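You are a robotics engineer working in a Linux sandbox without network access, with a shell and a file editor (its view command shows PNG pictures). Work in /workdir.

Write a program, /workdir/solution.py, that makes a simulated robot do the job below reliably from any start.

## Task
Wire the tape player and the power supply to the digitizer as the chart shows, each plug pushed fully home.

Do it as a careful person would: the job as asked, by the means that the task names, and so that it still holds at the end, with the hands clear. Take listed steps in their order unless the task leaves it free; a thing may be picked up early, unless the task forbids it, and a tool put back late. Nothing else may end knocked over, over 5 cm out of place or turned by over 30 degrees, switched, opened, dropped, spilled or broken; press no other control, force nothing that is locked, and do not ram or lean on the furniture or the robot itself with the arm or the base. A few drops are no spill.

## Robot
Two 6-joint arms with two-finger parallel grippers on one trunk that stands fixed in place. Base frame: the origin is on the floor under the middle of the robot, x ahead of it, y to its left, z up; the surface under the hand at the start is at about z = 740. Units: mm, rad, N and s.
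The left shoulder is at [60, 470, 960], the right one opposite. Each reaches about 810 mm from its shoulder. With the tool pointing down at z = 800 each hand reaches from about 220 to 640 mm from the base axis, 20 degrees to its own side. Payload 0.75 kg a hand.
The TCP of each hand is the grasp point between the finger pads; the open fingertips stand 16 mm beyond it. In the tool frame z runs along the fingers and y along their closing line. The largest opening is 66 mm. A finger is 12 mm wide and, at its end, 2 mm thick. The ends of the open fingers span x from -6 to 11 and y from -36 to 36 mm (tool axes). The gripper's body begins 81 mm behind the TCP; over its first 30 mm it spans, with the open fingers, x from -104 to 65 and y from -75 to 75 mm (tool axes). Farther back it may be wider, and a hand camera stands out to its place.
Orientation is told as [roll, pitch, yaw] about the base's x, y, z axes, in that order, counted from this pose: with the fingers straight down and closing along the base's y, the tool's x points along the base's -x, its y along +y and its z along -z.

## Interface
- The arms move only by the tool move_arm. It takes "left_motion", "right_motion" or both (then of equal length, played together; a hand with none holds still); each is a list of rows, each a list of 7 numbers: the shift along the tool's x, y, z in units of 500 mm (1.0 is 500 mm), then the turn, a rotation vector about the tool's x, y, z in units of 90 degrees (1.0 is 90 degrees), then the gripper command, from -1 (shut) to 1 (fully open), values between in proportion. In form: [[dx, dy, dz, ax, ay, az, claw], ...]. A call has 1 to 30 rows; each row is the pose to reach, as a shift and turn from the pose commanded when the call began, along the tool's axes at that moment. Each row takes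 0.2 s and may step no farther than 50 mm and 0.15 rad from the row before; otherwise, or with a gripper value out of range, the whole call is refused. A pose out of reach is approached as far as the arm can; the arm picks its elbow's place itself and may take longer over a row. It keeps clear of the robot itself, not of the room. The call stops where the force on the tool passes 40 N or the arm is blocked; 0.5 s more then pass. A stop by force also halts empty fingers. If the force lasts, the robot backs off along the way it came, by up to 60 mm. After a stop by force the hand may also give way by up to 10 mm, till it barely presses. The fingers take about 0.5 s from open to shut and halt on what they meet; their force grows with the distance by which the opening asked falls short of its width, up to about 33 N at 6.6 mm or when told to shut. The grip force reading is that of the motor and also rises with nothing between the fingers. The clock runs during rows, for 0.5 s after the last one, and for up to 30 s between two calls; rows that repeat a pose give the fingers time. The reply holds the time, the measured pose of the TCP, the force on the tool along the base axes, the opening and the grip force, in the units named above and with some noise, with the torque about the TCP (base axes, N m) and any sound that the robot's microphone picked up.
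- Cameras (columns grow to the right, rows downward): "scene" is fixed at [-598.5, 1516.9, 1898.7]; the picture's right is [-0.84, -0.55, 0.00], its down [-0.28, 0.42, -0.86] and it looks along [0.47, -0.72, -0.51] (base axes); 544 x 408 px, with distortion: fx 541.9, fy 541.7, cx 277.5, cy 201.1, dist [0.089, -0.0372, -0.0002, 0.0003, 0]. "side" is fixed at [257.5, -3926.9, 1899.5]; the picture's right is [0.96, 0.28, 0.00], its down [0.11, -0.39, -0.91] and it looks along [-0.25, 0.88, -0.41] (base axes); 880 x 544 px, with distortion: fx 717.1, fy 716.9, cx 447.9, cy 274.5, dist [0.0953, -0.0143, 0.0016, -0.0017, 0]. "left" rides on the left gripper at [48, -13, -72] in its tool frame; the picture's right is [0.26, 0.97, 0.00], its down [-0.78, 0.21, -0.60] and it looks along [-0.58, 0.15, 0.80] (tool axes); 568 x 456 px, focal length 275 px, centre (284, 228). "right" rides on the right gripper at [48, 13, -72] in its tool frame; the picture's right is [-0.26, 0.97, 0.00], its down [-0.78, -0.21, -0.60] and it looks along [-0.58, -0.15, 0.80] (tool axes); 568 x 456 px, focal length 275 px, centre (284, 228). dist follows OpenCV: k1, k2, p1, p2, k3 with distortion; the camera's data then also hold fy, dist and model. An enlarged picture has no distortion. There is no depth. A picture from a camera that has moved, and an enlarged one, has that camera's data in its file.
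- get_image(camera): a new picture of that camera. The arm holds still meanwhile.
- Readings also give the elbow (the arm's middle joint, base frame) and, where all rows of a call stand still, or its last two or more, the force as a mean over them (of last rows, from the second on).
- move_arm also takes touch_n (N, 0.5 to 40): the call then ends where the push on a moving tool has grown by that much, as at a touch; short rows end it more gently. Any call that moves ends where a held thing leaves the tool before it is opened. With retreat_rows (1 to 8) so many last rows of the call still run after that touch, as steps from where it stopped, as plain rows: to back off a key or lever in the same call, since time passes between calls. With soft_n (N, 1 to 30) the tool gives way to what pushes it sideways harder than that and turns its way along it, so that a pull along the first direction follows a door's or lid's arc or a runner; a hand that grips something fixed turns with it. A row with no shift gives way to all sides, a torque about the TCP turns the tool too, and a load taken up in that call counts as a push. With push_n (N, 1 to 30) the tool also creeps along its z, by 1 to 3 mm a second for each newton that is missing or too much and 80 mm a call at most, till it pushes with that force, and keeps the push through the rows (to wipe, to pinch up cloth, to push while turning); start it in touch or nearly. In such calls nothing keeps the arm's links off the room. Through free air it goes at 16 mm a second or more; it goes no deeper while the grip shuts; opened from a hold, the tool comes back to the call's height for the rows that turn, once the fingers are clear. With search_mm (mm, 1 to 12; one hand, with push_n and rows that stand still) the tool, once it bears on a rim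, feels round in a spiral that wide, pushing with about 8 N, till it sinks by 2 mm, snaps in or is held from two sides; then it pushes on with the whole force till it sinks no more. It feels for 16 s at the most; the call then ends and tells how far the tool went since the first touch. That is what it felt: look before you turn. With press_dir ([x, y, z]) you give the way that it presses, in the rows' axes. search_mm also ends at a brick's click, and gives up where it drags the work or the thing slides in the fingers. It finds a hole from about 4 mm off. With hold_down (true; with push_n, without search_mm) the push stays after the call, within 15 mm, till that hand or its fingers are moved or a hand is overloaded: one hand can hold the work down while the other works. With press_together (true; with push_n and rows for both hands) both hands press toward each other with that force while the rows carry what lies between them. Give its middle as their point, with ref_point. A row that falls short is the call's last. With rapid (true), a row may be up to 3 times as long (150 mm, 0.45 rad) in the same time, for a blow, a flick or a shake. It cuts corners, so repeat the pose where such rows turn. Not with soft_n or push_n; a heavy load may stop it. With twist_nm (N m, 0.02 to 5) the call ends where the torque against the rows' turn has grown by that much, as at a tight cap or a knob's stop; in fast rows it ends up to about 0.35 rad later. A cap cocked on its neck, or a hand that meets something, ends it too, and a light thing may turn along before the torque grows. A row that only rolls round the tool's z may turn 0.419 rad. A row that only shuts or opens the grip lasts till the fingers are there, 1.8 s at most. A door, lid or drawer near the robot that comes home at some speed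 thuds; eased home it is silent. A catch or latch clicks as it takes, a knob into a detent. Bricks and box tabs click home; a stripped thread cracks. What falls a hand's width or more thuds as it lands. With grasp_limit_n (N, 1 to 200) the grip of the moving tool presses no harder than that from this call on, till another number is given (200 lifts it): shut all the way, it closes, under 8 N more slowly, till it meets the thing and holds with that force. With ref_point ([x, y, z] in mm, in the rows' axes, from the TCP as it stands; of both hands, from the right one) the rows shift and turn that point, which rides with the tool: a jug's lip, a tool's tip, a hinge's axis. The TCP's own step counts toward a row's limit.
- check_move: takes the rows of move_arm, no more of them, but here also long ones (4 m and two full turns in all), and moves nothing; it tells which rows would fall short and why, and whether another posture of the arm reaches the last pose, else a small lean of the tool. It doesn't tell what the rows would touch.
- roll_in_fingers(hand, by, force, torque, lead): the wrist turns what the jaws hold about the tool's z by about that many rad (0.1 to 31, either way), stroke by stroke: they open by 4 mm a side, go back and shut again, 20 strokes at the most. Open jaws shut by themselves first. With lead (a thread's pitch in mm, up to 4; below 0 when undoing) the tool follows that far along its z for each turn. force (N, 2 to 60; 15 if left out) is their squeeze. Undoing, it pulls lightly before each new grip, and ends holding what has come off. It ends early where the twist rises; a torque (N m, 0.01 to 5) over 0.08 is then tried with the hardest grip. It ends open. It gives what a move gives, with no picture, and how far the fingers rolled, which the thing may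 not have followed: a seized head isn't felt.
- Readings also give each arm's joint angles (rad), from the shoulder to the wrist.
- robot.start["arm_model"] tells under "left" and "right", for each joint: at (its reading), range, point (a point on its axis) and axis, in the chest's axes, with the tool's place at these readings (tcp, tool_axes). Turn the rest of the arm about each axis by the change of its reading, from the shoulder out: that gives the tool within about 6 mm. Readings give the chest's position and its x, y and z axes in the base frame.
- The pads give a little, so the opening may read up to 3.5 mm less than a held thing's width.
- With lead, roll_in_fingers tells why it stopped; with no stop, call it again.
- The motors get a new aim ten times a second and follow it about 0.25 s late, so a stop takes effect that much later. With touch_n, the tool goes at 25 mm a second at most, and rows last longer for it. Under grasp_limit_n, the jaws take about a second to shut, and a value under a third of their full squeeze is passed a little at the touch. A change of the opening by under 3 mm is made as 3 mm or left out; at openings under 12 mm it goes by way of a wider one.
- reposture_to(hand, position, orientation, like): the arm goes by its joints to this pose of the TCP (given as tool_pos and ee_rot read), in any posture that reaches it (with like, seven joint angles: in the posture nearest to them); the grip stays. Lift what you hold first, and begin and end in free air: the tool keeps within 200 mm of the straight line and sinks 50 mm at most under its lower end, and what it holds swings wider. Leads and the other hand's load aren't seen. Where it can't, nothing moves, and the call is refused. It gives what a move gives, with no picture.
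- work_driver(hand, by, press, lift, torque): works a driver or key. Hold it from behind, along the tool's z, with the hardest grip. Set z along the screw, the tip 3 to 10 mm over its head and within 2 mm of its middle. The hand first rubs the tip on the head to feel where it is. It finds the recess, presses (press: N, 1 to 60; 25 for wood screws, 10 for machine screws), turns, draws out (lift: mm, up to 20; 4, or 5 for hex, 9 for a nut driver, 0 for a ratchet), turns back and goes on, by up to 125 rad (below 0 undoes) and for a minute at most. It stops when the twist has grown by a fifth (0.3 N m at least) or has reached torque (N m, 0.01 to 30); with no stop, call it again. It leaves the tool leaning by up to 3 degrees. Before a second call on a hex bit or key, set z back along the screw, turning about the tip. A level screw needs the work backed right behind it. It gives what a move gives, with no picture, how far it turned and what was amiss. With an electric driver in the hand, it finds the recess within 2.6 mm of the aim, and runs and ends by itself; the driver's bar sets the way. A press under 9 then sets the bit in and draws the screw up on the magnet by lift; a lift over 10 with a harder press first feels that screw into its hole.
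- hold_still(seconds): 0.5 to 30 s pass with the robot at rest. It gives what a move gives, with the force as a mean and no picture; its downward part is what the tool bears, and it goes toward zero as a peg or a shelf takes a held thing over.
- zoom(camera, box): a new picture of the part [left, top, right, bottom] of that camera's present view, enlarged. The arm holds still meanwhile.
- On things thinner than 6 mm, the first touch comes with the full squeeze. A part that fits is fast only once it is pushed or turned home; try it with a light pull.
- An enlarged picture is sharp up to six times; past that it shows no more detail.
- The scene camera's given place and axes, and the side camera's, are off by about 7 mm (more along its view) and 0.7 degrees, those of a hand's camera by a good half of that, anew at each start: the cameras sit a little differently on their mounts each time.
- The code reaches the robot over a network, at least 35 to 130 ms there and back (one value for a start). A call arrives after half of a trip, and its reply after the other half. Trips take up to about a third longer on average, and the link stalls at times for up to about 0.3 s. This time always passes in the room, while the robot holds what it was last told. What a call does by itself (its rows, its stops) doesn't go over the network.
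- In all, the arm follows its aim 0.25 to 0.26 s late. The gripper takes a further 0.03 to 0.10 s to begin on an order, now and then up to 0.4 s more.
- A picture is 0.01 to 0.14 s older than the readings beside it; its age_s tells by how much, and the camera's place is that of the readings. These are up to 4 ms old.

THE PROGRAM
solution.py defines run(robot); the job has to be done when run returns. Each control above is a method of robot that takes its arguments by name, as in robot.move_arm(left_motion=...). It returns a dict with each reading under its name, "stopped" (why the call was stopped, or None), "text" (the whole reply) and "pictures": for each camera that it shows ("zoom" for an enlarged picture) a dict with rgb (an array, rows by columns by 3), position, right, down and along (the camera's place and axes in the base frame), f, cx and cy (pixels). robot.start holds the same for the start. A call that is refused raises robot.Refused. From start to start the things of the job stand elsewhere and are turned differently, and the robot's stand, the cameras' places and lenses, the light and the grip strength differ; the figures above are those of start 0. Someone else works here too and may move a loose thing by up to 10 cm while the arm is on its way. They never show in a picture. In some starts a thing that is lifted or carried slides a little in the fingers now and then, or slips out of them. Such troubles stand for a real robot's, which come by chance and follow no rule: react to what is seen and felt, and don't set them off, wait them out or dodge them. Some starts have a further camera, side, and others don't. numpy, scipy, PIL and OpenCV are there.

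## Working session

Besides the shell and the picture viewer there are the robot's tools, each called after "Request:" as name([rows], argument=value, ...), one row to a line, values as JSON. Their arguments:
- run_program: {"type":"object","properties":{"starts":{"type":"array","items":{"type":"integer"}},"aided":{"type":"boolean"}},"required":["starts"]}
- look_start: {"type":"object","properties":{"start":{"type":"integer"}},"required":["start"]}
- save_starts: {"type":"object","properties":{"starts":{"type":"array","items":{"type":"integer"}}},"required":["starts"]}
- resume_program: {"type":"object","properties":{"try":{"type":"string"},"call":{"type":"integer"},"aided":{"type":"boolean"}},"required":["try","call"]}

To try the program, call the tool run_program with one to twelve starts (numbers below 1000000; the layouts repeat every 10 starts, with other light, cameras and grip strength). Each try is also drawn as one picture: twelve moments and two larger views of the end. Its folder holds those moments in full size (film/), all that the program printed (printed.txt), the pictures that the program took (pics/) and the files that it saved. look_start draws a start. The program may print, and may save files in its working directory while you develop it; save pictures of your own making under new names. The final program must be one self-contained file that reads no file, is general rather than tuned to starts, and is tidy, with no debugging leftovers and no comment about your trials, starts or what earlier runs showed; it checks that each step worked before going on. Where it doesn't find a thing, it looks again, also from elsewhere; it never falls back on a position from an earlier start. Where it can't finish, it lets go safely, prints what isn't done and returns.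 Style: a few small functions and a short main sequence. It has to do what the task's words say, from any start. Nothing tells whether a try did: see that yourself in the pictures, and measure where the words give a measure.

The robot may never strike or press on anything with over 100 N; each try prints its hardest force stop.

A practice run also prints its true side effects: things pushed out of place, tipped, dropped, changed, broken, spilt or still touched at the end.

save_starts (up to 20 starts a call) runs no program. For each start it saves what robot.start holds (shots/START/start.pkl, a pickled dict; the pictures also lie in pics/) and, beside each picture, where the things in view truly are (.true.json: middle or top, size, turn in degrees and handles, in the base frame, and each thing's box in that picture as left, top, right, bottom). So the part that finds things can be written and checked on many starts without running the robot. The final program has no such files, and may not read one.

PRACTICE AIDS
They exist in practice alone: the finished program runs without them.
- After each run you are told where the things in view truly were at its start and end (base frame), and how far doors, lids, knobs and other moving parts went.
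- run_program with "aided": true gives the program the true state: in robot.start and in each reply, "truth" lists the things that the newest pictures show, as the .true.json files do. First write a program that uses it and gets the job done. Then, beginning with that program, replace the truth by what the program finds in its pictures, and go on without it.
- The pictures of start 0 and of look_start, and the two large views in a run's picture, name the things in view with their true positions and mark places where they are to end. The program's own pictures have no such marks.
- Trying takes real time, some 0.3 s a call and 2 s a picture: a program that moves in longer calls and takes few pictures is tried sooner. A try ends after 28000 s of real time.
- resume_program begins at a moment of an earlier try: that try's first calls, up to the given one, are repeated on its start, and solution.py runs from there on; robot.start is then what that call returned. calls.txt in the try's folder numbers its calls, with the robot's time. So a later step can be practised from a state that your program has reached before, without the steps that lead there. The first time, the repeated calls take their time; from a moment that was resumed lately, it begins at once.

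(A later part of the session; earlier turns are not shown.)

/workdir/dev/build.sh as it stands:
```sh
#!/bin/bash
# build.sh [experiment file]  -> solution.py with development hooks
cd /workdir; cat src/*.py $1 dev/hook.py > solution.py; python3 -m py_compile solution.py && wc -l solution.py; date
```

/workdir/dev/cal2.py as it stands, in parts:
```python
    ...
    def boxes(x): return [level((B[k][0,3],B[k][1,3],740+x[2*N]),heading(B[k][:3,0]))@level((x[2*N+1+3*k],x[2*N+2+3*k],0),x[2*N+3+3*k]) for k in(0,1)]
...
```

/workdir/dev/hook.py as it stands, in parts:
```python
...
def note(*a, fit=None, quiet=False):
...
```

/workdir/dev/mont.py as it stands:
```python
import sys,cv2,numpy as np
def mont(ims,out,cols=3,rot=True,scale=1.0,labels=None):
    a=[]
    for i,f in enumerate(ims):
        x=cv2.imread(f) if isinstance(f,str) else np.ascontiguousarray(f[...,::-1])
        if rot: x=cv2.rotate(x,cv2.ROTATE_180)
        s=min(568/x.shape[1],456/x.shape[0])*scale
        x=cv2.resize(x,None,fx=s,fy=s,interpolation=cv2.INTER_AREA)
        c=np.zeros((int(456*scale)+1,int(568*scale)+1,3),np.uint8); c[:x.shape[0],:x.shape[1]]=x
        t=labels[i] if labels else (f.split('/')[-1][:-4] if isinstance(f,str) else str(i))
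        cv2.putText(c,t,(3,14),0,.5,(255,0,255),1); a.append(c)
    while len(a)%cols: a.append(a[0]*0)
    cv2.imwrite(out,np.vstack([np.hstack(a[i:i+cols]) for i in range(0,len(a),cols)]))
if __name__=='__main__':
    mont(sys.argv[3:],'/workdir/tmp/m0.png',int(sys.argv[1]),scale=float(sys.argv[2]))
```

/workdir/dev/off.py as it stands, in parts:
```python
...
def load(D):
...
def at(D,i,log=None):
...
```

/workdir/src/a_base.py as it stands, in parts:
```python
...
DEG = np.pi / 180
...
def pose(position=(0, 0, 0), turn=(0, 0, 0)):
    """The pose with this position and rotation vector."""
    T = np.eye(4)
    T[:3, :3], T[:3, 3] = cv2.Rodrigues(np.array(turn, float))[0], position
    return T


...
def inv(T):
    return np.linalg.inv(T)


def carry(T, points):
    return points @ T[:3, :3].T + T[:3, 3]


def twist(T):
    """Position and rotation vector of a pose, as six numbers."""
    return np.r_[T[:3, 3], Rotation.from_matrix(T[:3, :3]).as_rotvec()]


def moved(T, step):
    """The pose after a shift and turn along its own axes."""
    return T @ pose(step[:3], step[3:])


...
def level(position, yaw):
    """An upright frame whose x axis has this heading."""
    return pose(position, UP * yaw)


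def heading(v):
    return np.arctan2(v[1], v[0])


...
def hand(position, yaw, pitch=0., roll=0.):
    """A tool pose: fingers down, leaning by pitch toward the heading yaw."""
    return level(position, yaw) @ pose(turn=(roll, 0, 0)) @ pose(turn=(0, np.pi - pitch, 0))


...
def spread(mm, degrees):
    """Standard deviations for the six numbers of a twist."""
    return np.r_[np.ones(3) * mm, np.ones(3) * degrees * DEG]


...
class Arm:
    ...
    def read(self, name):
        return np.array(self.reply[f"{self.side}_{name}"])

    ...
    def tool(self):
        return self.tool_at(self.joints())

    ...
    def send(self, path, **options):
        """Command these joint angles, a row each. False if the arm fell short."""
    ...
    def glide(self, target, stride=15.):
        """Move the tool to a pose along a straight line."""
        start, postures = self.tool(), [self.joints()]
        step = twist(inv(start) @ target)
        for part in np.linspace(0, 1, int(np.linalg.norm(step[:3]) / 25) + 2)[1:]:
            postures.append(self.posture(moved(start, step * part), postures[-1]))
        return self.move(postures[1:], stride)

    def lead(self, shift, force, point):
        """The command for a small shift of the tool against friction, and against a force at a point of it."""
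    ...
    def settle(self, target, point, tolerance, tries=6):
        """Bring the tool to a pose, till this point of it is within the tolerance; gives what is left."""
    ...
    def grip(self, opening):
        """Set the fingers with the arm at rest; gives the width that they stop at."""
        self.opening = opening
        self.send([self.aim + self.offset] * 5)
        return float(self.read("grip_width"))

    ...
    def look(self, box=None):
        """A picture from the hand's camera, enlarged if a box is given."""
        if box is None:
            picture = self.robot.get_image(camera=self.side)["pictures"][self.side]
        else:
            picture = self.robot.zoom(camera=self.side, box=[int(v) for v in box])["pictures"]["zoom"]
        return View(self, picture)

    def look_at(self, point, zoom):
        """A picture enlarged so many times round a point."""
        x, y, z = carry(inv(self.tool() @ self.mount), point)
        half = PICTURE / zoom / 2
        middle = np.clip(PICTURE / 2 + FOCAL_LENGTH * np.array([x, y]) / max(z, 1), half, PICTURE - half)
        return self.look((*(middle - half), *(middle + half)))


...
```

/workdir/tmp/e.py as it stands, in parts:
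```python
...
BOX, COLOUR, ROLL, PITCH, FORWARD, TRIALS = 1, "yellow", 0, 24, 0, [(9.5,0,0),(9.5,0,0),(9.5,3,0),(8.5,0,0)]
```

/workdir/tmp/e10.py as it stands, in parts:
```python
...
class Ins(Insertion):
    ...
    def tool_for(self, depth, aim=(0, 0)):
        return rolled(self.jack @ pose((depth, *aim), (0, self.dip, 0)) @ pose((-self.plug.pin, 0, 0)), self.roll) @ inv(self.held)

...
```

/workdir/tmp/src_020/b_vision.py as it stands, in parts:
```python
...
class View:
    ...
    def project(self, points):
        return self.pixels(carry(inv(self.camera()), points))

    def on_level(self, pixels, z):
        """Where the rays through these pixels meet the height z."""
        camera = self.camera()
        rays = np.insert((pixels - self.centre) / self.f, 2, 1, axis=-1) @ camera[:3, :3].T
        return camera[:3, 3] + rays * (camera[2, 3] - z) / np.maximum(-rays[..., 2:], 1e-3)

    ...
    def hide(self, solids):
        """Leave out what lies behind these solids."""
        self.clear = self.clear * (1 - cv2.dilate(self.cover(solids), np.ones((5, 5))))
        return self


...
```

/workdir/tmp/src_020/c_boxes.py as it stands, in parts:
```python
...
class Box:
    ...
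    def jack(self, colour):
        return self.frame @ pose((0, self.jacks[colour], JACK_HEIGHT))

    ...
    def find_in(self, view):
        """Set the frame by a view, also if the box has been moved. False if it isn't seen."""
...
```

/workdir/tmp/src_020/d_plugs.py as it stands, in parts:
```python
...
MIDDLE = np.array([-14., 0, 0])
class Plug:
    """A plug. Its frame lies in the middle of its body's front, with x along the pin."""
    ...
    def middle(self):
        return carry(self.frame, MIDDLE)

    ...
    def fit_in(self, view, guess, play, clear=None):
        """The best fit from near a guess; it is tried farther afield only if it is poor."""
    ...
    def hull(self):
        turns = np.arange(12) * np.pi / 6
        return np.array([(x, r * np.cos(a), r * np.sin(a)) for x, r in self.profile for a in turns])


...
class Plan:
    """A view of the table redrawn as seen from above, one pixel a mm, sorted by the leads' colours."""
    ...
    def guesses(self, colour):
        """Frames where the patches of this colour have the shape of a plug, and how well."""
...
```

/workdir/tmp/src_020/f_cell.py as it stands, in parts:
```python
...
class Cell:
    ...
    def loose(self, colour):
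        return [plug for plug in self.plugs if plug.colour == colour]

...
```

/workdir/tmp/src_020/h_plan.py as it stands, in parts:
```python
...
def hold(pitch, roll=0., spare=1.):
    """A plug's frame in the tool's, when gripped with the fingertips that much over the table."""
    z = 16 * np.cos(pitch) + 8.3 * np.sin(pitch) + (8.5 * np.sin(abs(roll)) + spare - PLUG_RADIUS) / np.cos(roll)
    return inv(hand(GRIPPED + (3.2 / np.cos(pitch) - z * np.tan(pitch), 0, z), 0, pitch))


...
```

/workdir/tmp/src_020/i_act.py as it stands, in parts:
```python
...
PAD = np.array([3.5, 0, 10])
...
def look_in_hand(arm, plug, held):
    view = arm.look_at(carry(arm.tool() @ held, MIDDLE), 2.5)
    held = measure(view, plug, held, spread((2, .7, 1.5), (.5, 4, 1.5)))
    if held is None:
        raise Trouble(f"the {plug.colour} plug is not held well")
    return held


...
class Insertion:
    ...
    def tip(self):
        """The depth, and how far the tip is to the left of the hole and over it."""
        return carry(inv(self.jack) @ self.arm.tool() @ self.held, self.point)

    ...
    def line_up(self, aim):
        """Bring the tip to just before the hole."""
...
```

```bash
cd /workdir && cat > tmp/e15.py <<'E'


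def true_state(arm, plug, box):
    tr = [t for t in arm.reply.get("truth", []) if t["name"] == plug.colour + " plug"]
    return min(tr, key=lambda t: np.linalg.norm(t["centre"] - arm.tool()[:3, 3]))["tilt"] - 90 if tr else None


def along(p, xc=-14.5, zc=5):
    return inv(hand((xc, 0, 0), 0, p) @ pose((-3.2, 0, -zc)))


class Ins(Insertion):
    def push(self, shift, *steps, **options):
        R, point = self.jack[:3, :3], carry(self.held, np.array([3, 0, 0]))
        return self.arm.send([self.arm.lead(R @ shift * max(part, .001), R @ (p, 0, -d), point) for part, p, d in steps], **options)

    def enter(self, depth):
        if not self.line_up((0, 0)): return False
        for k in range(6):
            x, y, z = self.tip()
            if x > depth - 1.2: return True
            self.push((depth - x, -y, -z) if x < -1.2 or x > 2 else (1.2, -y, -z), (0, 0, 0), (0, 0, 0), (.5, 1, 0), (1, 2, 0), (1, 2, 0))
            self.look()
        return self.tip()[0] > 2


def experiment(cell, arm, held):
    box, plug, roll = cell.boxes[BOX], Plug(COLOUR, None), ROLL * DEG
    ins = Ins(arm, plug, held, box, roll)
    def regrip(new, depth=None):
        depth = min(ins.tip()[0], plug.pin - .5) if depth is None else depth
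        arm.glide(arm.tool())
        arm.grip(22)
        ins.held = new
        arm.glide(moved(ins.tool_for(depth), (0, 0, -4, 0, 0, 0)), stride=5)
        arm.settle(ins.tool_for(depth), PAD, .8, 4)
        arm.grip(0)
        ok = ins.look(True)
        note("result regrip", ok, twist(inv(new) @ ins.held) / spread(1, 1), true_state(arm, plug, box))
    def out():
        for force in (4, 8, 11, 14, 17, 20):
            ins.push((-1, 0, 0), *[(1, -force, -2)] * 3)
            if ins.tip()[0] < plug.pin - 7: break
        if ins.tip()[0] > -3: ins.push((-ins.tip()[0] - 5, 0, 0), *[(1, -2, 0)] * 3)
        arm.glide(ins.tool_for(-6), stride=4)
        ins.held = look_in_hand(arm, plug, ins.held)
        box.find_in(arm.look_at(box.jack(plug.colour)[:3, 3], 1.2).hide([carry(arm.tool() @ ins.held, plug.hull())]))
        ins.jack = box.jack(plug.colour)
    for pitch, D, P in TRIALS:
        note("TRIAL", pitch, D, P)
        if not ins.enter(4): continue
        for _ in range(2): ins.push((max(.5, min(2.5, 8 - ins.tip()[0])), 0, 0), *[(1, 6, 0)] * 3)
        ins.look(True)
        regrip(along(pitch * DEG))
        box.shoved, heard, res = 0, len(arm.heard), [f"{ins.tip()[0]:.1f}"]
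        for again in range(2):
            x = max(1, plug.pin - 3.5 - ins.tip()[0])
            ins.push((x, 0, -.3), (0, 2, D / 2), (.5, 7, D), (1, (7 + P) / 2, D), (1, P, D), (1, P, D), (1, 6, D / 2), (1, 4, 0), (1, 4, 0))
            ok = ins.look(True); res.append(f"{ok * 1}:{ins.tip()[0]:.1f}/{box.shoved:.1f}/{true_state(arm, plug, box)}")
            if "snap" in arm.heard[heard:] or box.shoved > 8 or not ok: break
            P += 3
        note("result", "snap" in arm.heard[heard:], *res)
        regrip(hold(24 * DEG)); out()
E
(cat tmp/e15.py; echo 'BOX, COLOUR, ROLL, TRIALS = 1, "yellow", 0, [(55,9,17),(55,12,19),(62,9,17),(62,12,19),(45,9,17),(55,7,17)]') > tmp/e.py; python3 dev/resume.py 020_start8 108 tmp/e.py
```

```text
1753 solution.py
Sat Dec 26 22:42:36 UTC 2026
```

Request:
resume_program(try="020_start8", call=108, aided=true)

```text
start 8: the program ran to its end; ended at 493 s after 233 calls; force stops 0; side effects: vt yellow lead b is still touched; picture: runs/029_start8/film.png
truly, at the start (base frame, mm): yellow lead middle [447.0, -150.0, 743.0]; yellow plug middle [570.0, 25.0, 746.0], turned -35.0 degrees; yellow plug middle [323.0, -325.0, 746.0], turned 144.0 degrees; white lead middle [449.0, 35.0, 744.0]; white plug middle [588.0, 235.0, 746.0], turned -36.0 degrees; white plug middle [300.0, -156.0, 746.0], turned 136.0 degrees; red lead middle [409.0, -26.0, 743.0]; red plug middle [588.0, 179.0, 746.0], turned 157.0 degrees; red plug middle [205.0, -219.0, 746.0], turned -40.0 degrees; black lead middle [384.0, -175.0, 743.0]; black plug middle [508.0, -29.0, 746.0], turned 137.0 degrees; black plug middle [260.0, -321.0, 746.0], turned 129.0 degrees; digitizer middle [492.0, -325.0, 777.0], turned -141.0 degrees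; power supply middle [349.0, -464.0, 777.0], turned -134.0 degrees; wiring chart middle [573.0, -569.0, 882.0], turned -134.0 degrees
truly, at the end (base frame, mm): yellow lead middle [440.0, -86.0, 757.0]; yellow plug middle [569.0, 26.0, 747.0], turned -43.0 degrees; yellow plug middle [489.0, -199.0, 785.0], turned -140.0 degrees; white lead middle [448.0, 36.0, 744.0]; white plug middle [588.0, 235.0, 747.0], turned -36.0 degrees; white plug middle [300.0, -157.0, 746.0], turned 140.0 degrees; red lead middle [409.0, -26.0, 743.0]; red plug middle [588.0, 179.0, 746.0], turned 156.0 degrees; red plug middle [205.0, -219.0, 747.0], turned -33.0 degrees; black lead middle [382.0, -173.0, 744.0]; black plug middle [504.0, -24.0, 747.0], turned -40.0 degrees; black plug middle [256.0, -318.0, 747.0], turned 139.0 degrees; digitizer middle [493.0, -326.0, 777.0], turned -142.0 degrees; tape player middle [771.0, -120.0, 785.0], turned -139.0 degrees; power supply middle [349.0, -464.0, 777.0], turned -134.0 degrees; wiring chart middle [573.0, -569.0, 882.0], turned -134.0 degrees
```

```bash
cd /workdir && python3 dev/nn.py runs/029_start8
```

```text
[0] TRIAL 55 9 17 -13.0 -2.8 1.0 2.6 2.3 2.2 2.1 2.1 7.5 8.7 |[30] result regrip True [ 0.3 0.2 -0.4 0. -0. -1. ] 0| SNAP 14.8 |[32] result True 8.7 1:14.8/0.3/1| 14.0 |[38] result regrip True [0.5 0.4 0.5 0. 0.1 0.4] 0| POP find
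[44] TRIAL 55 12 19 -3.9 3.3 7.7 7.6 |[58] result regrip True [-0.3 0.2 0.8 0. -1.3 -1.2] 2| 8.5<2> 8.5 |[62] result False 7.6 1:8.5/2.0/3 1:8.5/2.3/3| 7.7 |[71] result regrip True [ 0.3 0.6 1.2 -0. -0.2 1.1] 2| find
[76] TRIAL 62 9 17 -6.2 -3.4 3.4 7.4 |[97] held 11.8 36 0.4 [-1.4 0.2 0.1 -0. -2.5 0. ]| |[97] result regrip False [ 0. 0. 0. 0. -0. 0.] 2| |[99] held 11.8 34 0.38 [ 1.4 0.2 0.6 -0. -2.1 0.1]| |[99] result False 6.9 0:9.3/0.0/2| 8.7 |[108] result regrip True [-0.4 -0.1 0. -0. -0.3 -1.2] 1| find
[113] TRIAL 62 12 19 -5.2 2.0 2.2 2.1 2.1 2.2 3.2 7.6 9.1 |[135] result regrip True [ 0.7 -0.4 -0.4 -0. -0.1 -1.9] 2| 11.2 |[139] held 11.8 52 0.58 [ 1.1 0. 0.2 0. -0.2 -0. ]| 12.4 |[139] result False 9.1 1:11.2/0.1/4 1:12.4/0.2/5| 7.9 |[148] result regrip True [-3.8 -0. -0.6 -0. -1. -1. ] 1| find
[153] TRIAL 45 9 17 -5.5 1.5 1.7 1.8 1.7 1.7 2.2 7.6 8.8 |[177] result regrip True [ 0.4 -0.1 0.8 0. -0.4 -1.8] 0| 8.5 8.4 |[181] result False 8.8 1:8.5/0.4/4 1:8.4/0.5/4| 7.6 |[187] result regrip True [-0.7 0.4 -0.1 -0. -1.2 0.3] 2| find
[192] TRIAL 55 7 17 -6.6 -3.2 -3.4 3.1 7.9 8.5 |[217] result regrip True [-0.5 0.2 -0.2 0. -1.2 -0.4] 1| 10.5 10.9 |[221] result False 8.5 1:10.5/-0.1/2 1:10.9/0.1/2| 9.7 |[228] result regrip True [-0.2 -0.1 0.4 0. -1. -0.8] 0| find
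cpu 12 s, 71 pictures
```

```bash
cd /workdir && cat > dev/short.py <<'E'
"short.py RUNDIRS: calls that fell short or were stopped"
import sys,pickle,re
for D in sys.argv[1:]:
    log=pickle.load(open(D+'/log.pkl','rb')); out=[]
    for i,e in enumerate(log[1:],1):
        t=e[2].get('text','')
        if e[2].get('stopped') or 'out of reach' in t:
            m=[l for l in t.split('\n') if 'reach' in l or 'stop' in l.lower()]
            out.append(f"  {i} {e[0]} {[k[0] for k in e[1] if 'motion' in k]} "+' '.join(m)[:170])
    print(D,len(log),'calls',len(out),'short'); print('\n'.join(out[:6]))
E
python3 dev/short.py runs/020_start*; for s in 2 5; do python3 dev/nn.py runs/020_start$s | cut -c1-330; done
```

```text
runs/020_start0 1155 calls 0 short

runs/020_start1 966 calls 0 short

runs/020_start2 1252 calls 3 short
  274 move_arm ['l'] stops so far: 1, the hardest at 40 N stopped in row 4 (left hand): the force on the tool passed its limit at 40 N (the readings are from after the stop); the commanded po
  276 move_arm ['l'] stops so far: 2, the hardest at 40 N stopped in row 15 (left hand): the force on the tool passed its limit at 40 N (the readings are from after the stop); the commanded p
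  896 move_arm ['l'] left hand out of reach, approached as far as the arm can: row 7 (row 7: the arm would meet the robot's body; short by 14.0 mm and 0.0 rad) stops so far: 2, the hardest at
runs/020_start3 1234 calls 0 short

runs/020_start4 1015 calls 0 short

runs/020_start5 1756 calls 6 short
  1041 move_arm ['r'] stops so far: 1, the hardest at 40 N stopped in row 9 (right hand): the force on the tool passed its limit at 40 N (the readings are from after the stop); the commanded p
  1138 move_arm ['l'] stops so far: 2, the hardest at 40 N stopped in row 10 (left hand): the force on the tool passed its limit at 40 N (the readings are from after the stop); the commanded p
  1314 move_arm ['l'] left hand out of reach, approached as far as the arm can: row 21 (row 21: the arm would meet the robot's body; short by 3.0 mm and 0.0 rad) stops so far: 2, the hardest a
  1727 move_arm ['l'] stops so far: 3, the hardest at 40 N stopped in row 7 (left hand): the force on the tool passed its limit at 40 N (the readings are from after the stop); the commanded po
  1728 move_arm ['l'] stops so far: 4, the hardest at 40 N stopped in row 6 (left hand): the force on the tool passed its limit at 40 N (the readings are from after the stop); the commanded po
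  1729 move_arm ['l'] stops so far: 5, the hardest at 40 N stopped in row 7 (left hand): the force on the tool passed its limit at 40 N (the readings are from after the stop); the commanded po
runs/020_start6 1113 calls 1 short
  461 move_arm ['r'] stops so far: 1, the hardest at 40 N stopped in row 6 (right hand): the force on the tool passed its limit at 40 N (the readings are from after the stop); the commanded p
runs/020_start7 1165 calls 0 short

runs/020_start8 1093 calls 0 short

runs/020_start9 1145 calls 0 short

[59] calibration 49 3 6 739 find(149,0.94,0.58,d=12,33)
[121] JOB yellow [529 107 746] left 33 tape player |[123] pick 24.0 -10.0| find roll0 -12.0 -4.0(2,-1) -3.5 3.6 p4:6.0 p4:8.4 p4:8.6 p6:9.0 p8:9.0 p10:9.3 p12:10.4 p14:10.3 p16:10.4 p18:12.2 SNAP p20:14.2
[176] JOB yellow [ 256 -199 746] right 24 digitizer |[181] pick 24.0 -10.0| find roll0 -12.2 -2.9 4.1 p4:5.2 p6:8.0 p6:8.1 p8:9.5 p10:10.1 p12:10.7 p14:11.3 SNAP p16:16.2
[220] JOB white [616 216 746] left 33 tape player find roll0 -11.2<-2> -3.6 -2.7 -3.2 |[253] held 11.5 42 0.59 [ 0.8 0.1 1.9 0. -1.7 0.6]| 2.9(2,2) -5.6(1,2) -3.5(0,3) -2.4(-0,2) -2.9 2.9 p4:5.5 |[274] !! move_arm stopped in row 4 (left hand): the force on the tool passed i| p4:7.3(0,5) |[275] held 11.9 43 0.55 [-1.7 -0.3 -1.8 -
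[315] JOB white [584 128 749] left 33 tape player find roll0 -9.8<-2> -4.0 3.6 p4:6.1 p4:8.1 p4:9.2 p8:9.9 p10:9.8 p12:10.2 p14:10.3 p16:10.6 p18:12.3 SNAP p20:13.4
[370] JOB red [ 306 -116 746] right 33 digitizer |[373] pick 24.0 20.0| find roll0 -12.6 -2.9 4.2 p4:5.5 p6:9.1 p8:9.7 p10:10.4 p12:10.5 p14:10.7 p16:10.8 p18:12.2 p20:16.2 11.0<4> p20d9:11.8(1,-2) p22d9:11.9(1,-3) 11.2 |[409] trouble in hand the red plug did not go into the digitizer| |[409] laying down [297.2 -49.3 746.2] -39.
[436] JOB red [295 -39 746] right 24 digitizer find roll0 -12.4 -3.2 3.1 p4:5.0 p6:8.5 p6:8.8 p8:9.1 p10:9.9 p12:10.1 p14:10.3 p16:10.8 p18:11.2 SNAP p20:22.5
[484] JOB black [ 243 -276 746] right 33 digitizer |[486] pick 32.01 -10.0| find(165,0.89,0.6,d=6,-2) roll0 -12.7 -3.1 2.6 p4:4.3 p8:5.0 p10:6.5 p12:9.9(-1,-3) 7.3<3> p12d9:8.5(-0,-8) |[509] held 11.5 40 0.46 [ 3.1 -0.6 2.2 0. 0.4 -0.4]| 11.5(-1,-5) |[510] trouble in hand the black plug did not go into the digitizer| |[510] layi
[533] JOB black [ 272 -101 746] right 24 power supply |[535] pick 24.0 -10.0| find roll0 -13.1 -3.7 3.5 p4:3.5 p6:4.5 p8:5.3 p10:5.9 p12:6.4 p14:6.4 p16:6.6(-0,-2) p18:8.6(-1,-3) 6.7(-0,-1)<2> p18d9:7.6(-0,-4) p20d9:15.1(-3,-4) 6.0(-0,-2)<9> |[569] trouble in hand the black plug did not go into the power supply| |[569] laying do
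[592] JOB black [ 280 -182 746] right 16 digitizer find roll0 -12.2 -2.8 2.3 p4:3.0 p6:4.2 p8:4.5 p10:5.5 p12:6.0 p14:10.1(-2,-3) 5.9(-0,-1)<4> p14d9:10.2(-1,-3) 5.2<4> p14d11:8.8(-2,-3) 5.1<3> |[625] held 11.5 52 0.59 [-0.2 -0.5 0.2 0. -1.7 -1. ]| 4.9<4> |[626] trouble in hand the black plug did not go into the digitizer| |[626
[646] JOB black [ 293 -110 746] right 24 digitizer find roll0 -12.8 -2.3 3.7 p4:4.2 p6:4.2 p8:5.4 p10:6.3 p12:10.3(-0,-2) 6.9<3> p12d9:7.5(-0,-4) |[674] held 11.5 51 0.59 [-0.4 -0.6 0.2 0. -2.2 -1.2]| 6.9(-1,-4) |[675] trouble in hand the black plug did not go into the digitizer| |[675] laying down [ 297.2 -187.2 746.2] -32.84| 
[698] JOB black [ 294 -185 746] right 24 digitizer find roll0 -12.8 -3.1 2.0 -6.4 -2.8(0,1) 1.7 -6.3 -3.4(0,-2) 2.4 p4:3.0 p6:4.1 p8:5.6 p10:6.3 p12:8.9(-1,-2) 6.4<2> p12d9:6.8(-0,-5) 6.8(-1,-4) |[742] trouble in hand the black plug did not go into the digitizer| |[742] laying down [ 297.2 -128.1 746.2] -31.29| |[747] TROUBLE th
[762] JOB black [ 292 -129 746] right 24 digitizer find roll0 -12.8 -3.2 2.4 p4:3.1 p6:3.0 p8:4.9 p10:5.5 p12:8.0(-0,-2) p12:11.4(-1,-3) 5.6<5> p12d9:6.3(0,-4) |[790] held 11.5 49 0.58 [-0.7 -0.8 -0.2 -0. -1.9 -1.4]| 5.5(-1,-4) |[791] trouble in hand the black plug did not go into the digitizer| |[791] laying down [ 277.8 -206.9
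[811] JOB black [ 279 -202 746] right 24 digitizer |[813] pick 24.0 -10.0| find roll0 -12.0 -2.9 3.9 p4:4.6 p8:6.3 p10:6.9(-0,-3) p12:9.8(-1,-3) 6.6(-0,-2)<2> p12d9:9.7(-1,-4) 6.4(-1,-4)<3> |[838] trouble in hand the black plug did not go into the digitizer| |[838] laying down [ 297.2 -128.1 746.2] -30.14| |[843] TROUBLE the bla
[858] JOB red [598 215 746] left 33 tape player |[862] pick 24.0 -10.0| find roll0 -11.6 -3.6 4.0 p4:7.2 p4:8.4 p6:8.7 p8:9.4 p10:9.6 SNAP p12:12.0
[893] JOB white [204 -64 746] left 42 digitizer |[895] pick 24.0 -10.0| |[904] descended 2.77 [ 0.8 -0.8 1.9]| find roll-20 -11.5 -2.2 -4.9(1,-3) -2.6 |[930] held 11.5 26 0.38 [-0.8 -0. -0.5 -0. -1.1 0.2]| |[932] held 11.5 28 0.41 [-0.9 -0.2 -0.5 -0. -1.1 -0.2]| -5.6 |[938] held 11.5 26 0.38 [-0.8 -0.1 0.3 0. 0.2 0.1]| |[939] he
[994] JOB white [406 -16 746] right 24 digitizer find roll0 -12.5 -3.0 0.6(1,-0) -5.4(-1,-2) -3.0(1,2) -3.8 2.6 p4:4.6 p6:7.9 p6:8.2 p8:8.9 p10:9.5 p12:9.5 p14:10.0 p16:11.4 p18:16.6 9.4<7> p18d9:12.0 p18d9:17.1 9.3<7> 9.2 |[1040] trouble in hand the white plug did not go into the digitizer| |[1040] laying down [336.1 9.9 746.2]
[1054] JOB white [330 4 746] right 24 digitizer |[1056] pick 24.0 10.0| find roll0 -12.5 -3.4 3.2 2.9 |[1075] trouble in hand the white plug did not go into the digitizer| |[1075] laying down [413.9 -9.9 746.2] -30.82| |[1080] TROUBLE the white plug did not go into the digitizer|
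[1086] JOB white [411 -12 746] right 24 digitizer find roll0 -12.2 -4.2(1,2) -2.7 2.7 2.6 |[1114] trouble in hand the white plug did not go into the digitizer| |[1114] laying down [413.9 88.7 746.2] 58.85| |[1119] TROUBLE the white plug did not go into the digitizer|
[1127] JOB white [418 65 750 ] right 33 digitizer |[1131] pick 32.01 0.0| find roll0 -14.1 -2.0 6.5(2,1) -5.7 -2.2 7.3 7.9 |[1158] trouble in hand the white plug did not go into the digitizer| |[1158] laying down [336.1 9.9 746.2] -28.35| |[1163] TROUBLE the white plug did not go into the digitizer|
[1174] JOB white [334 4 746] right 24 digitizer |[1178] pick 24.0 10.0| find roll0 -12.8 -3.2 2.8 2.7 |[1199] trouble in hand the white plug did not go into the digitizer| |[1199] laying down [413.9 -9.9 746.2] -30.88| |[1204] TROUBLE the white plug did not go into the digitizer|
[1210] JOB black [ 294 -130 746] right 24 power supply find roll0 -12.9 -2.7 3.8 p4:4.2 p6:4.4 p8:6.1 p10:6.6 p12:7.1 p14:7.4 SNAP p16:12.7
[1247] JOB black [465 -76 746] right 50 digitizer |[1249] TROUBLE the black plug does not lie as it did|
cpu 144 s, 417 pictures
[58] calibration 47 2 5 741 find(146,0.9,0.6,d=62,41)
[120] JOB white [638 344 748 ] left 24 tape player find roll0 -13.1 -3.0 4.6 p4:6.8 p4:9.1 p8:9.6 p10:10.5 p12:10.7 p14:10.8 SNAP p16:13.2
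[167] JOB white [288 -28 748 ] right 24 digitizer |[177] descended 2.14 [0.3 1.4 1.3]| find roll0 -13.1 -3.1 2.9 p4:3.3 p6:4.1 p8:8.0 p8:8.6 p10:9.7 p12:10.3 p14:10.4 SNAP p16:35.7
[208] JOB red [649 293 748 ] left 24 tape player |[218] descended 2.19 [ 1.7 -0.7 1.3]| find roll0 -12.9 -2.6 |[235] held 11.4 51 0.59 [-0.7 -0.1 -0.4 0. -3.7 0.6]| 0.4(2,-1) |[237] held 11.4 57 0.58 [ 0.3 0.3 -0.1 0. -1.1 0.6]| -6.5 |[241] held 11.4 60 0.58 [ 0.1 0.2 -0.1 0. -0.3 0.3]| -2.9(1,2) 1.7 |[245] held 11.4 58 0.55 [ 0
[304] JOB red [578 280 748 ] left 24 tape player find roll10 -16.5<2> -1.1 -3.2 |[328] held 11.8 62 0.58 [-0.5 0.7 -0. 0. -2. 1.3]| 0.8(4,-0) -6.6 -3.2 |[336] held 11.8 58 0.55 [ 0. 0. -0.5 0. -0.9 -0.1]| 2.0(2,-5) |[338] held 11.8 60 0.57 [ 0.3 0. -0.3 0. -0.3 -0.1]| -5.4(1,-1) |[340] held 11.8 57 0.54 [ 0.1 0. 0. 0. -0.2 -0. ]
[399] JOB red [553 200 748 ] left 24 tape player find roll0 -12.5 -4.3 2.2(1,-2) -6.0 -3.1 0.8(1,2) -6.7 -4.4(-0,-2) 4.0(1,-3) -5.0(-0,-2) -2.9 0.9(2,-2) -4.5(2,-1) -2.9 2.0 p4:2.6(-1,-2) p6:2.7(-1,-3) p8:2.9(-1,-3) p10:2.9(-1,-3) p12:3.8(-1,-5) |[460] held 11.8 60 0.57 [-0.1 0. -0.1 -0. -0.9 0.2]| 3.4(-1,-4) |[461] trouble in h
[498] JOB red [492 185 748 ] left 24 tape player find roll10 -12.0 -5.0(-0,-2) -2.9 0.6(3,0) -5.5 2.1(2,3) |[532] held 11.8 63 0.59 [ 0.2 0. 0.2 -0. -0.9 -0.1]| -5.4(-0,2) -3.0 2.2 p4:2.7(1,-3) p6:3.1(2,-4) p8:3.9(2,-5) |[544] held 11.8 65 0.6 [-0.1 0.1 0.3 -0. -1.6 0.5]| 3.3(1,-4) |[545] trouble in hand the red plug did not go 
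[579] JOB red [ 230 -127 748 ] right 24 digitizer |[583] pick 24.0 -20.0| |[591] descended 4.06 [0.7 1. 2.8]| find(167,0.88,0.0,d=20,-1) find roll0 -11.5 -3.2 1.5 -5.1(-1,-2) -3.3 0.7(1,3) -5.3(1,1) -3.8 4.0 p4:5.0 p6:8.6 p6:8.8 p8:9.0 p10:9.9 p12:10.5 SNAP p14:17.0
[656] JOB red [567 211 748 ] left 24 tape player find roll10 -13.1 -3.2 |[678] held 11.8 55 0.52 [-0.4 0.8 -0.3 -0. -2.4 1.4]| 1.2(3,-2) -5.8 |[686] held 11.8 60 0.57 [-0.3 -0. 0.2 -0. 0.3 0.1]| -2.9(-1,2) |[688] held 11.8 58 0.55 [-0.7 -0. -0.2 0. -0.6 0.1]| 1.9 |[690] held 11.8 54 0.51 [ 0.7 -0. -0.1 0. -0.7 -0.2]| -5.0 |[695]
[726] JOB red [492 165 748 ] left 24 tape player find roll10 -11.2 -3.4 3.0 p4:3.9 p6:7.0 p6:9.6 p8:9.7 p10:11.2 SNAP p12:12.9
[760] JOB yellow [720 235 748 ] left 33 tape player |[762] pick 32.01 -20.0| |[769] descended 3.05 [ 0.9 -0.3 2.1]| find roll0 -13.1 -3.3 1.5(1,-4) -4.4 -3.8 2.3(2,-2) -4.2 -3.0 3.8 p4:4.8(1,-2) p6:5.2(1,-3) p8:6.0(1,-4) 5.7(1,-3) |[804] trouble in hand the yellow plug did not go into the tape player| |[804] laying down [491.7 2
[837] JOB yellow [502 204 748 ] left 24 tape player find(190,0.89,0.6,d=4,-0) roll0 -12.1 -3.2 4.3 p4:7.8 p4:9.5 p8:9.8 p10:9.9 p12:10.6 p14:11.2 SNAP p16:13.8
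[885] JOB black [ 269 -124 748 ] right 16 digitizer find roll0 -12.8 -2.3 2.6 p4:3.4 p6:3.8 p8:5.2 p10:6.3 p12:7.1 SNAP p14:16.1(-2,-2)
[925] JOB yellow [307 -45 748 ] left 50 digitizer find(120,0.83,0.6,d=5,-0) roll10 -13.0 -2.3 -2.8 4.7 p4:8.4 p4:9.6 p8:10.0 p10:10.2 p12:10.1 p14:10.4(1,-3) p16:10.5(1,-3) p18:10.9(1,-2) p20:10.9(1,-3) p22:11.7(1,-3) 9.5 |[971] trouble in hand the yellow plug did not go into the digitizer| |[971] laying down [433.3 29.6 748. ] 
[998] JOB yellow [428 26 748 ] right 24 digitizer |[1002] pick 24.0 10.0| |[1009] descended 2.47 [0. 1. 1.7]| find roll10 -11.5 -3.8 2.9 p4:4.1 p6:8.1 p6:8.4 p8:9.6 p10:10.6 p12:10.9 p14:21.5 9.5<12> p14d9:17.9 9.3<8> p14d11:13.8 11.6<2> 12.5 |[1040] trouble in hand the yellow plug did not go into the digitizer| |[1040] laying d
[1131] PULL black [604 110 748 ] left [553 48 748 ] 46 [-158 -58 0 ] |[1136] pinch 6.5| |[1138] !! move_arm stopped in row 10 (left hand): the force on the tool passed | |[1139] pulled 0.0|
[1213] PULL black [517 -14 748 ] right [505 -47 748 ] 24 [-111 17 0 ] |[1222] descended 2.54 [1.3 1.4 1.5]| |[1223] pinch 11.8| |[1226] pulled 11.8|
[1240] JOB black [412 -20 748 ] right 24 power supply |[1244] TROUBLE the black plug does not lie as it did|
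[1250] PULL black [410 -20 748 ] left [383 -64 748 ] 24 [-125 -83 0 ] |[1262] descended 4.27 [ 0.2 -1.2 2.9]| |[1263] pinch 0.0| |[1263] TROUBLE the fingers missed the black lead|
[1273] PULL black [410 -19 748 ] right [388 -78 748 ] 24 [-110 -69 0 ] |[1280] descended 5.65 [2.8 0.3 3.7]| |[1280] TROUBLE the fingers did not get down| |[1292] TROUBLE the black lead can't be drawn clear|
[1299] PULL black [425 -15 748 ] left [387 -80 748 ] 24 [-148 -87 0 ] |[1311] descended 3.85 [ 0.5 -1.2 2.6]| |[1312] pinch 2.3| |[1315] pulled 1.9| POP |[1320] RESYNC [ 86.8 22.9 10.9 18.6 -5.1 -16.9]|
[1335] JOB black [322 -57 748 ] right 16 power supply find(33,0.65,0.28,d=-0,-6) |[1351] trouble in hand <<run_path>.Box object at 0x7ff4a2f691d0>| |[1351] laying down [ 297.2 -147.8 748. ] -61.44| |[1356] TROUBLE <<run_path>.Box object at 0x7ff4a2f691d0>| find(141,0.81,0.6,d=-0,-5)
[1376] JOB black [ 306 -131 748 ] right 24 power supply find roll0 -12.1 -2.6 3.2 p4:3.6 p6:4.2 p8:4.5 p10:5.8 p12:6.4 p14:7.3 SNAP p16:11.4
[1475] PULL yellow [406 79 748 ] right [424 48 748 ] 24 [ 8 -98 0 ] |[1481] descended 2.7 [ 0.9 -0. 1.8]| |[1482] pinch 2.3| |[1485] pulled 2.3|
[1559] PULL yellow [466 87 748 ] left [483 76 748 ] 24 [ -49 -125 0 ] |[1567] pinch 2.3| |[1570] pulled 1.5|
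[1647] PULL yellow [ 306 -151 748 ] right [421 -87 748 ] 24 [-26 96 0 ] |[1653] descended 3.96 [0.6 0.5 2.7]| |[1654] pinch 0.0| |[1654] TROUBLE the fingers missed the yellow lead|
[1721] PULL yellow [562 113 748 ] left [528 69 748 ] 24 [-153 -60 0 ] |[1727] !! move_arm stopped in row 7 (left hand): the force on the tool passed i| |[1728] !! move_arm stopped in row 6 (left hand): the force on the tool passed i| |[1729] !! move_arm stopped in row 7 (left hand): the force on the tool passed i| |[1730] descen
[1751] JOB yellow [476 -94 748 ] right 24 digitizer |[1753] TROUBLE the yellow plug does not lie as it did|
cpu 310 s, 625 pictures
```

```bash
cd /workdir && for s in 0 1 3 4 6 7 8 9; do python3 dev/nn.py runs/020_start$s | grep -o "gap\[[a-z ]*\][-0-9.q]*\|gap: box[^|]*" | tr '\n' ' '; echo; done; for s in 0 1 3 4 6 7 8 9; do python3 dev/nn.py runs/020_start$s | grep -o "TROUBLE [^|]*\|PULL [a-z]*\|POP\|pinch [0-9.]*\|pulled [0-9.]*" | grep -v "did not go" | cut -c1-60 | tr '\n' ';'; echo; done
```

```text
TROUBLE the yellow plug does not lie as it did;TROUBLE the white plug does not lie as it did;PULL yellow;pinch 7.0;pulled 6.6;PULL yellow;pinch 2.8;pulled 2.8;TROUBLE the yellow plug is not held well;PULL yellow;pinch 0.0;TROUBLE the fingers missed the yellow lead;TROUBLE the yellow plug does not lie as it did;

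TROUBLE <<run_path>.Box object at 0x7f6da4c95090>;

TROUBLE the right arm did not get through: stopped in row 6 ;

TROUBLE the black plug does not lie as it did;TROUBLE the white plug is not held well;TROUBLE the white plug is not held well;TROUBLE the white plug does not lie as it did;TROUBLE the white plug does not lie as it did;PULL white;pinch 2.2;pulled 2.2;TROUBLE the white plug does not lie as it did;TROUBLE the white plug does not lie as it did;
```

```bash
cd /workdir && for s in 0 9; do grep -B5 -A1 "does not lie" runs/020_start$s/notes.txt | grep -v STEP | cut -c1-200; echo ==; done 2>&1 | head -90; grep -B4 -A3 "Box object" runs/020_start3/notes.txt | cut -c1-200; grep -B4 -A2 "!!" runs/020_start6/notes.txt | cut -c1-200
```

```text
[136] saw red [(([306., 397.]), 97, '')]
[136] JOB yellow [382.8 -67. 746.9] left 24.0 digitizer
[138] saw yellow [(([383., -67.]), -97, 'crowdedcovered')]
[138] saw white [(([326., -93.]), -93, '')]
[138] TROUBLE the yellow plug does not lie as it did
--
[253] push 18.0 7.0 10.36 [-0.23, -0.66]
[256] JOB white [384.3 360.2 746.9] left 24.0 tape player
[260] saw yellow [(([436., 353.]), 82, '')]
[260] saw red [(([310., 357.]), 93, '')]
[260] TROUBLE the white plug does not lie as it did
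[262] saw yellow [(([437., 353.]), 82, '')]
--
[1142] PULL yellow [411.7 123.8 746.9] left [431.4 143.2 746.9] 24.0 [ 21.4 -93.9 0. ]
[1147] pinch 0.0
[1147] TROUBLE the fingers missed the yellow lead
[1150] JOB yellow [367.6 42.6 751.8] left 24.0 digitizer
[1152] TROUBLE the yellow plug does not lie as it did
cpu 131 s, 370 pictures
==
==
[999] saw yellow [(([360., 9.]), -72, '')]
[999] pick 24.0 10.0
[1005] descended 3.33 [0.3 1.4 2.2]
[1011] find digitizer 39 0.81 0.0 [-1. -0.6 0. 0. 0.1 -0.6]
[1011] trouble in hand <<run_path>.Box object at 0x7f6da4c95090>
[1011] laying down [452.8 29.6 748. ] 39.62
[1016] TROUBLE <<run_path>.Box object at 0x7f6da4c95090>
[1021] find digitizer 306 0.87 0.6 [-0.8 -0.4 0.2 0.1 -0.1 -0.4]
[1026] saw yellow [(([506., 25.]), 72, 'crowded')]
[1032] saw black [(([422., 87.]), 76, 'crowded')]
[458] tip [10.2 -0.1 0.3] 41 1.0 [ 4. -0.1 -0.1 -0.7]
[459] tip [10.9 -0. 0.1] 43 0.98 [-0.7 0.1 0.3 -1. ]
[460] trouble in hand the yellow plug did not go into the digitizer
[460] laying down [433.3 -9.9 743.8] 4.53
[461] !! move_arm stopped in row 6 (right hand): the force on the tool passed its limit at 40 N (the readings are from after the stop); the commanded pose is now the measured one
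[461] TROUBLE the right arm did not get through: stopped in row 6 (right hand): the force on the tool passed its limit at 40 N (the readings are from after the stop); the commanded pose is now the mea
[472] saw white [(([424., 442.]), 76, '')]
```

```bash
cd /workdir && grep -B4 -A2 "does not lie\|not held well" runs/020_start8/notes.txt | grep -v STEP | cut -c1-170
```

```text
[284] heard snap
[284] push 14.0 7.0 15.06 [0.58, 0.13]
[287] JOB black [ 414.5 -101. 745.8] right 16.0 digitizer
[289] TROUBLE the black plug does not lie as it did
[291] saw white [(([ 305., -155.]), -130, '')]
[291] saw red [(([ 210., -216.]), -134, '')]
--
[778] JOB white [ 312.1 -154.8 751.5] right 24.0 digitizer
[780] saw white [(([ 314., -156.]), -26, 'crowded')]
[786] held 11.2 9 0.1 [-5.4 -0.2 -0.1 -0. -2.3 -0.1]
[786] TROUBLE the white plug is not held well
[791] saw white [(([ 276., -180.]), -14, '')]
[792] saw white [(([ 453., -222.]), -92, '')]
--
[869] JOB white [ 365.7 -166.4 751. ] right 24.0 digitizer
[871] saw white [(([ 366., -166.]), -39, ''), (([ 449., -215.]), -80, 'crowdedcovered')]
[878] held 11.8 18 0.2 [-1.6 -0.1 2.2 0. 3.3 -0.8]
[878] TROUBLE the white plug is not held well
[884] saw white [(([ 449., -215.]), -82, 'crowdedcovered')]
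[886] saw white [(([ 334., -179.]), -32, 'crowded')]
[887] saw white [(([ 449., -215.]), -82, 'crowdedcovered')]
[887] JOB white [ 333.7 -178.9 745.8] right 24.0 digitizer
[889] saw white [(([ 449., -215.]), -83, 'crowdedcovered')]
[889] TROUBLE the white plug does not lie as it did
[892] saw white [(([ 449., -215.]), -82, 'crowdedcovered'), (([ 334., -179.]), -35, 'crowded')]
[892] JOB white [ 334.1 -178.5 745.8] right 24.0 digitizer
[894] saw white [(([ 449., -215.]), -80, 'crowdedcovered')]
[894] TROUBLE the white plug does not lie as it did
[897] saw white [(([ 449., -215.]), -81, 'crowdedcovered')]
[899] saw white [(([ 449., -215.]), -83, 'crowdedcovered'), (([ 333., -177.]), -31, 'crowded')]
--
[999] saw red [(([497., 95.]), 24, '')]
[1007] saw white [(([ 328., -191.]), -10, 'crowded')]
[1008] JOB white [ 328.4 -191.4 749.7] right 24.0 digitizer
[1010] TROUBLE the white plug does not lie as it did
[1017] saw white [(([499., 26.]), 21, '')]
[1017] saw red [(([497., 95.]), 22, '')]
--
[1086] saw red [(([494., 94.]), 28, '')]
[1086] JOB white [ 325.9 -194.8 754. ] right 24.0 digitizer
[1090] saw white [(([ 379., -136.]), -84, 'crowdedcovered')]
[1090] TROUBLE the white plug does not lie as it did
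cpu 129 s, 348 pictures
```

```bash
cd /workdir && cat dev/fits.py | head -20; python3 dev/fits.py 020_start8 "289,780,786,871,878,889,1010,1090" 4 0.42
```

```text
# fits.py run_dir first last [cols scale] : pictures of the log with the logged fits drawn
exec(open('/workdir/dev/off.py').read())
D='/workdir/runs/'+sys.argv[1]; log=pickle.load(open(D+'/log.pkl','rb')); F=pickle.load(open(D+'/fits.pkl','rb'))
want=eval('['+sys.argv[2]+']'); want=[j for w in want for j in (w if isinstance(w,range) else [w])]
ims=[];lab=[]
for i in want:
    if i>=len(log) or log[i][0] not in('zoom','get_image'): continue
    p=pic(log[i][2]); im=cv2.resize((255*(p['rgb']/255.)**.75).astype(np.uint8),None,fx=2,fy=2)
    for j,rel,pts,good in F:
        if j!=i: continue
        c=carry(rel,pts); px=np.array([p['cx'],p['cy']])+p['f']*c[:,:2]/c[:,2:]
        for u,g in zip(px,good): cv2.circle(im,tuple(np.round(u*8-2).astype(int)),10,(0,255,0) if g else (255,0,255),-1,cv2.LINE_AA,2)
    ims.append(im); lab.append(str(i))
mont(ims,'/workdir/tmp/m0.png',int(sys.argv[3]) if len(sys.argv)>3 else 4,scale=float(sys.argv[4]) if len(sys.argv)>4 else .8,labels=lab)
```

View /workdir/tmp/m0.png

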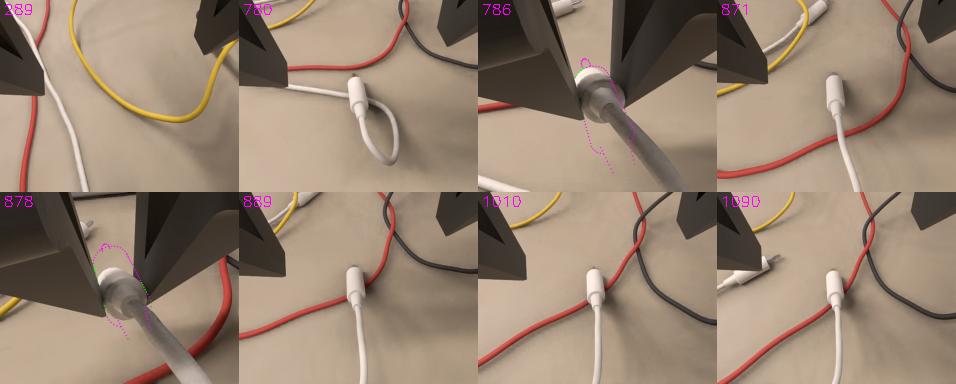

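```bash
cd /workdir && cat > tmp/t16.py <<'E'
exec(open('/workdir/dev/off.py').read())
D='/workdir/runs/020_start8'; log=pickle.load(open(D+'/log.pkl','rb'))
for i in (780,871,889,894,1010,1090):
    cell,v=at(D,i,log); plan=Plan(v,cell.table,cell.boxes)
    tr=[(t['centre'],t['yaw'],t['tilt']) for t in log[i][2]['truth'] if t['name']=='white plug']
    print(i,tr)
    for frame,score in [*plan.guesses('white'),*((p.frame,.6) for p in cell.loose('white'))]:
        plug=Plug('white',frame); out=[]
        for tilt in (0,15,-15):
            g=pose(plug.middle()+0.)@level((0,0,0),heading(frame[:3,0]))@pose(turn=(0,tilt*DEG,0))@pose(-MIDDLE)
            g[:3,3]+=v.on_level(v.project(plug.middle()),plan.height+abs(tilt)/4)-plug.middle()
            f=plug.fit_in(v,g,spread((3,2,2),(1,6,6))); P=f.pose()
            out.append((f.count,round(f.quality,2),round(-np.arcsin(P[2,0])/DEG),round(carry(P,MIDDLE)[2]-cell.table,1),round(carry(P,plug.hull())[:,2].min()-cell.table,1)))
        print('   ',plug.middle()[:2].round(),round(float(score),2),[tuple(map(float,o)) for o in out])
E
python3 tmp/t16.py
```

```text
780 [([448.0, -224.0, 747.0], 177.0, 90), ([310.0, -157.0, 752.0], 80.0, 64)]
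    [ 318. -157.] 0.97 [(103.0, 0.97, 27.0, 14.1, 0.9), (103.0, 0.97, 27.0, 14.3, 1.0), (48.0, 0.42, -2.0, 11.3, 4.5)]
    [ 312. -155.] 0.6 [(84.0, 0.76, 19.0, 13.4, 2.8), (103.0, 0.97, 27.0, 14.2, 0.9), (49.0, 0.43, -2.0, 12.2, 5.2)]
    [ 451. -221.] 0.6 [(0.0, 0.0, 0.0, 6.5, 0.0), (0.0, 0.0, 15.0, 10.3, 0.4), (0.0, 0.0, -15.0, 10.3, 0.0)]
871 [([445.0, -217.0, 747.0], -173.0, 90), ([364.0, -168.0, 753.0], 8.0, 62)]
    [ 371. -169.] 0.99 [(95.0, 0.9, 29.0, 15.4, 1.4), (94.0, 0.89, 29.0, 15.5, 1.5), (40.0, 0.35, -7.0, 14.0, 6.0)]
    [ 449. -215.] 0.6 [(73.0, 0.86, 5.0, 9.6, 2.0), (43.0, 0.45, 18.0, 11.9, 1.5), (32.0, 0.42, -13.0, 10.5, 1.1)]
    [ 366. -166.] 0.6 [(52.0, 0.47, 10.0, 13.0, 4.1), (92.0, 0.86, 29.0, 15.4, 1.4), (36.0, 0.32, -7.0, 15.2, 7.2)]
889 [([445.0, -217.0, 747.0], -173.0, 90), ([331.0, -179.0, 754.0], -36.0, 61)]
    [ 338. -180.] 0.98 [(91.0, 0.88, 30.0, 16.4, 1.7), (89.0, 0.86, 30.0, 16.6, 1.8), (34.0, 0.3, -10.0, 11.2, 2.6)]
    [ 334. -179.] 0.6 [(36.0, 0.33, 9.0, 10.7, 2.1), (90.0, 0.87, 30.0, 16.4, 1.7), (31.0, 0.27, -15.0, 10.2, -0.2)]
    [ 449. -215.] 0.6 [(42.0, 0.82, 1.0, 6.6, -0.1), (25.0, 0.45, 14.0, 10.5, 0.9), (40.0, 0.82, -6.0, 10.2, 2.4)]
894 [([445.0, -217.0, 747.0], -173.0, 90), ([331.0, -179.0, 754.0], -36.0, 61)]
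    [ 338. -179.] 0.99 [(92.0, 0.87, 30.0, 17.0, 2.4), (94.0, 0.89, 30.0, 17.1, 2.4), (35.0, 0.3, -9.0, 12.1, 3.7)]
    [ 449. -215.] 0.6 [(54.0, 0.86, 4.0, 8.7, 1.3), (27.0, 0.43, 16.0, 9.6, -0.4), (28.0, 0.55, -9.0, 11.4, 2.8)]
    [ 334. -179.] 0.6 [(94.0, 0.89, 30.0, 17.0, 2.3), (93.0, 0.88, 30.0, 17.0, 2.3), (36.0, 0.32, -9.0, 15.0, 6.6)]
1010 [([496.0, 26.0, 747.0], -67.0, 90), ([326.0, -191.0, 754.0], -3.0, 60)]
    [ 334. -191.] 0.99 [(101.0, 0.97, 31.0, 15.6, 0.7), (102.0, 0.98, 31.0, 15.7, 0.8), (34.0, 0.29, -17.0, 8.3, -3.0)]
    [498.  26.] 0.6 [(0.0, 0.0, 0.0, 6.5, 0.0), (0.0, 0.0, 15.0, 10.2, 0.4), (0.0, 0.0, -15.0, 10.2, 0.0)]
    [ 328. -191.] 0.6 [(32.0, 0.28, 1.0, 7.7, 1.0), (57.0, 0.52, 22.0, 13.8, 2.5), (30.0, 0.26, -18.0, 9.6, -2.0)]
1090 [([375.0, -139.0, 747.0], -174.0, 90), ([324.0, -196.0, 755.0], -13.0, 58)]
    [ 331. -195.] 0.99 [(94.0, 0.9, 33.0, 17.4, 1.7), (95.0, 0.91, 33.0, 17.6, 1.9), (38.0, 0.33, -10.0, 11.5, 2.7)]
    [ 326. -195.] 0.6 [(30.0, 0.27, 0.0, 6.8, 0.3), (100.0, 0.96, 33.0, 17.6, 1.9), (31.0, 0.24, -23.0, 8.0, -6.2)]
    [ 379. -137.] 0.6 [(85.0, 0.92, 1.0, 6.8, 0.0), (42.0, 0.47, 19.0, 10.5, -0.2), (40.0, 0.46, -9.0, 11.2, 2.6)]
```

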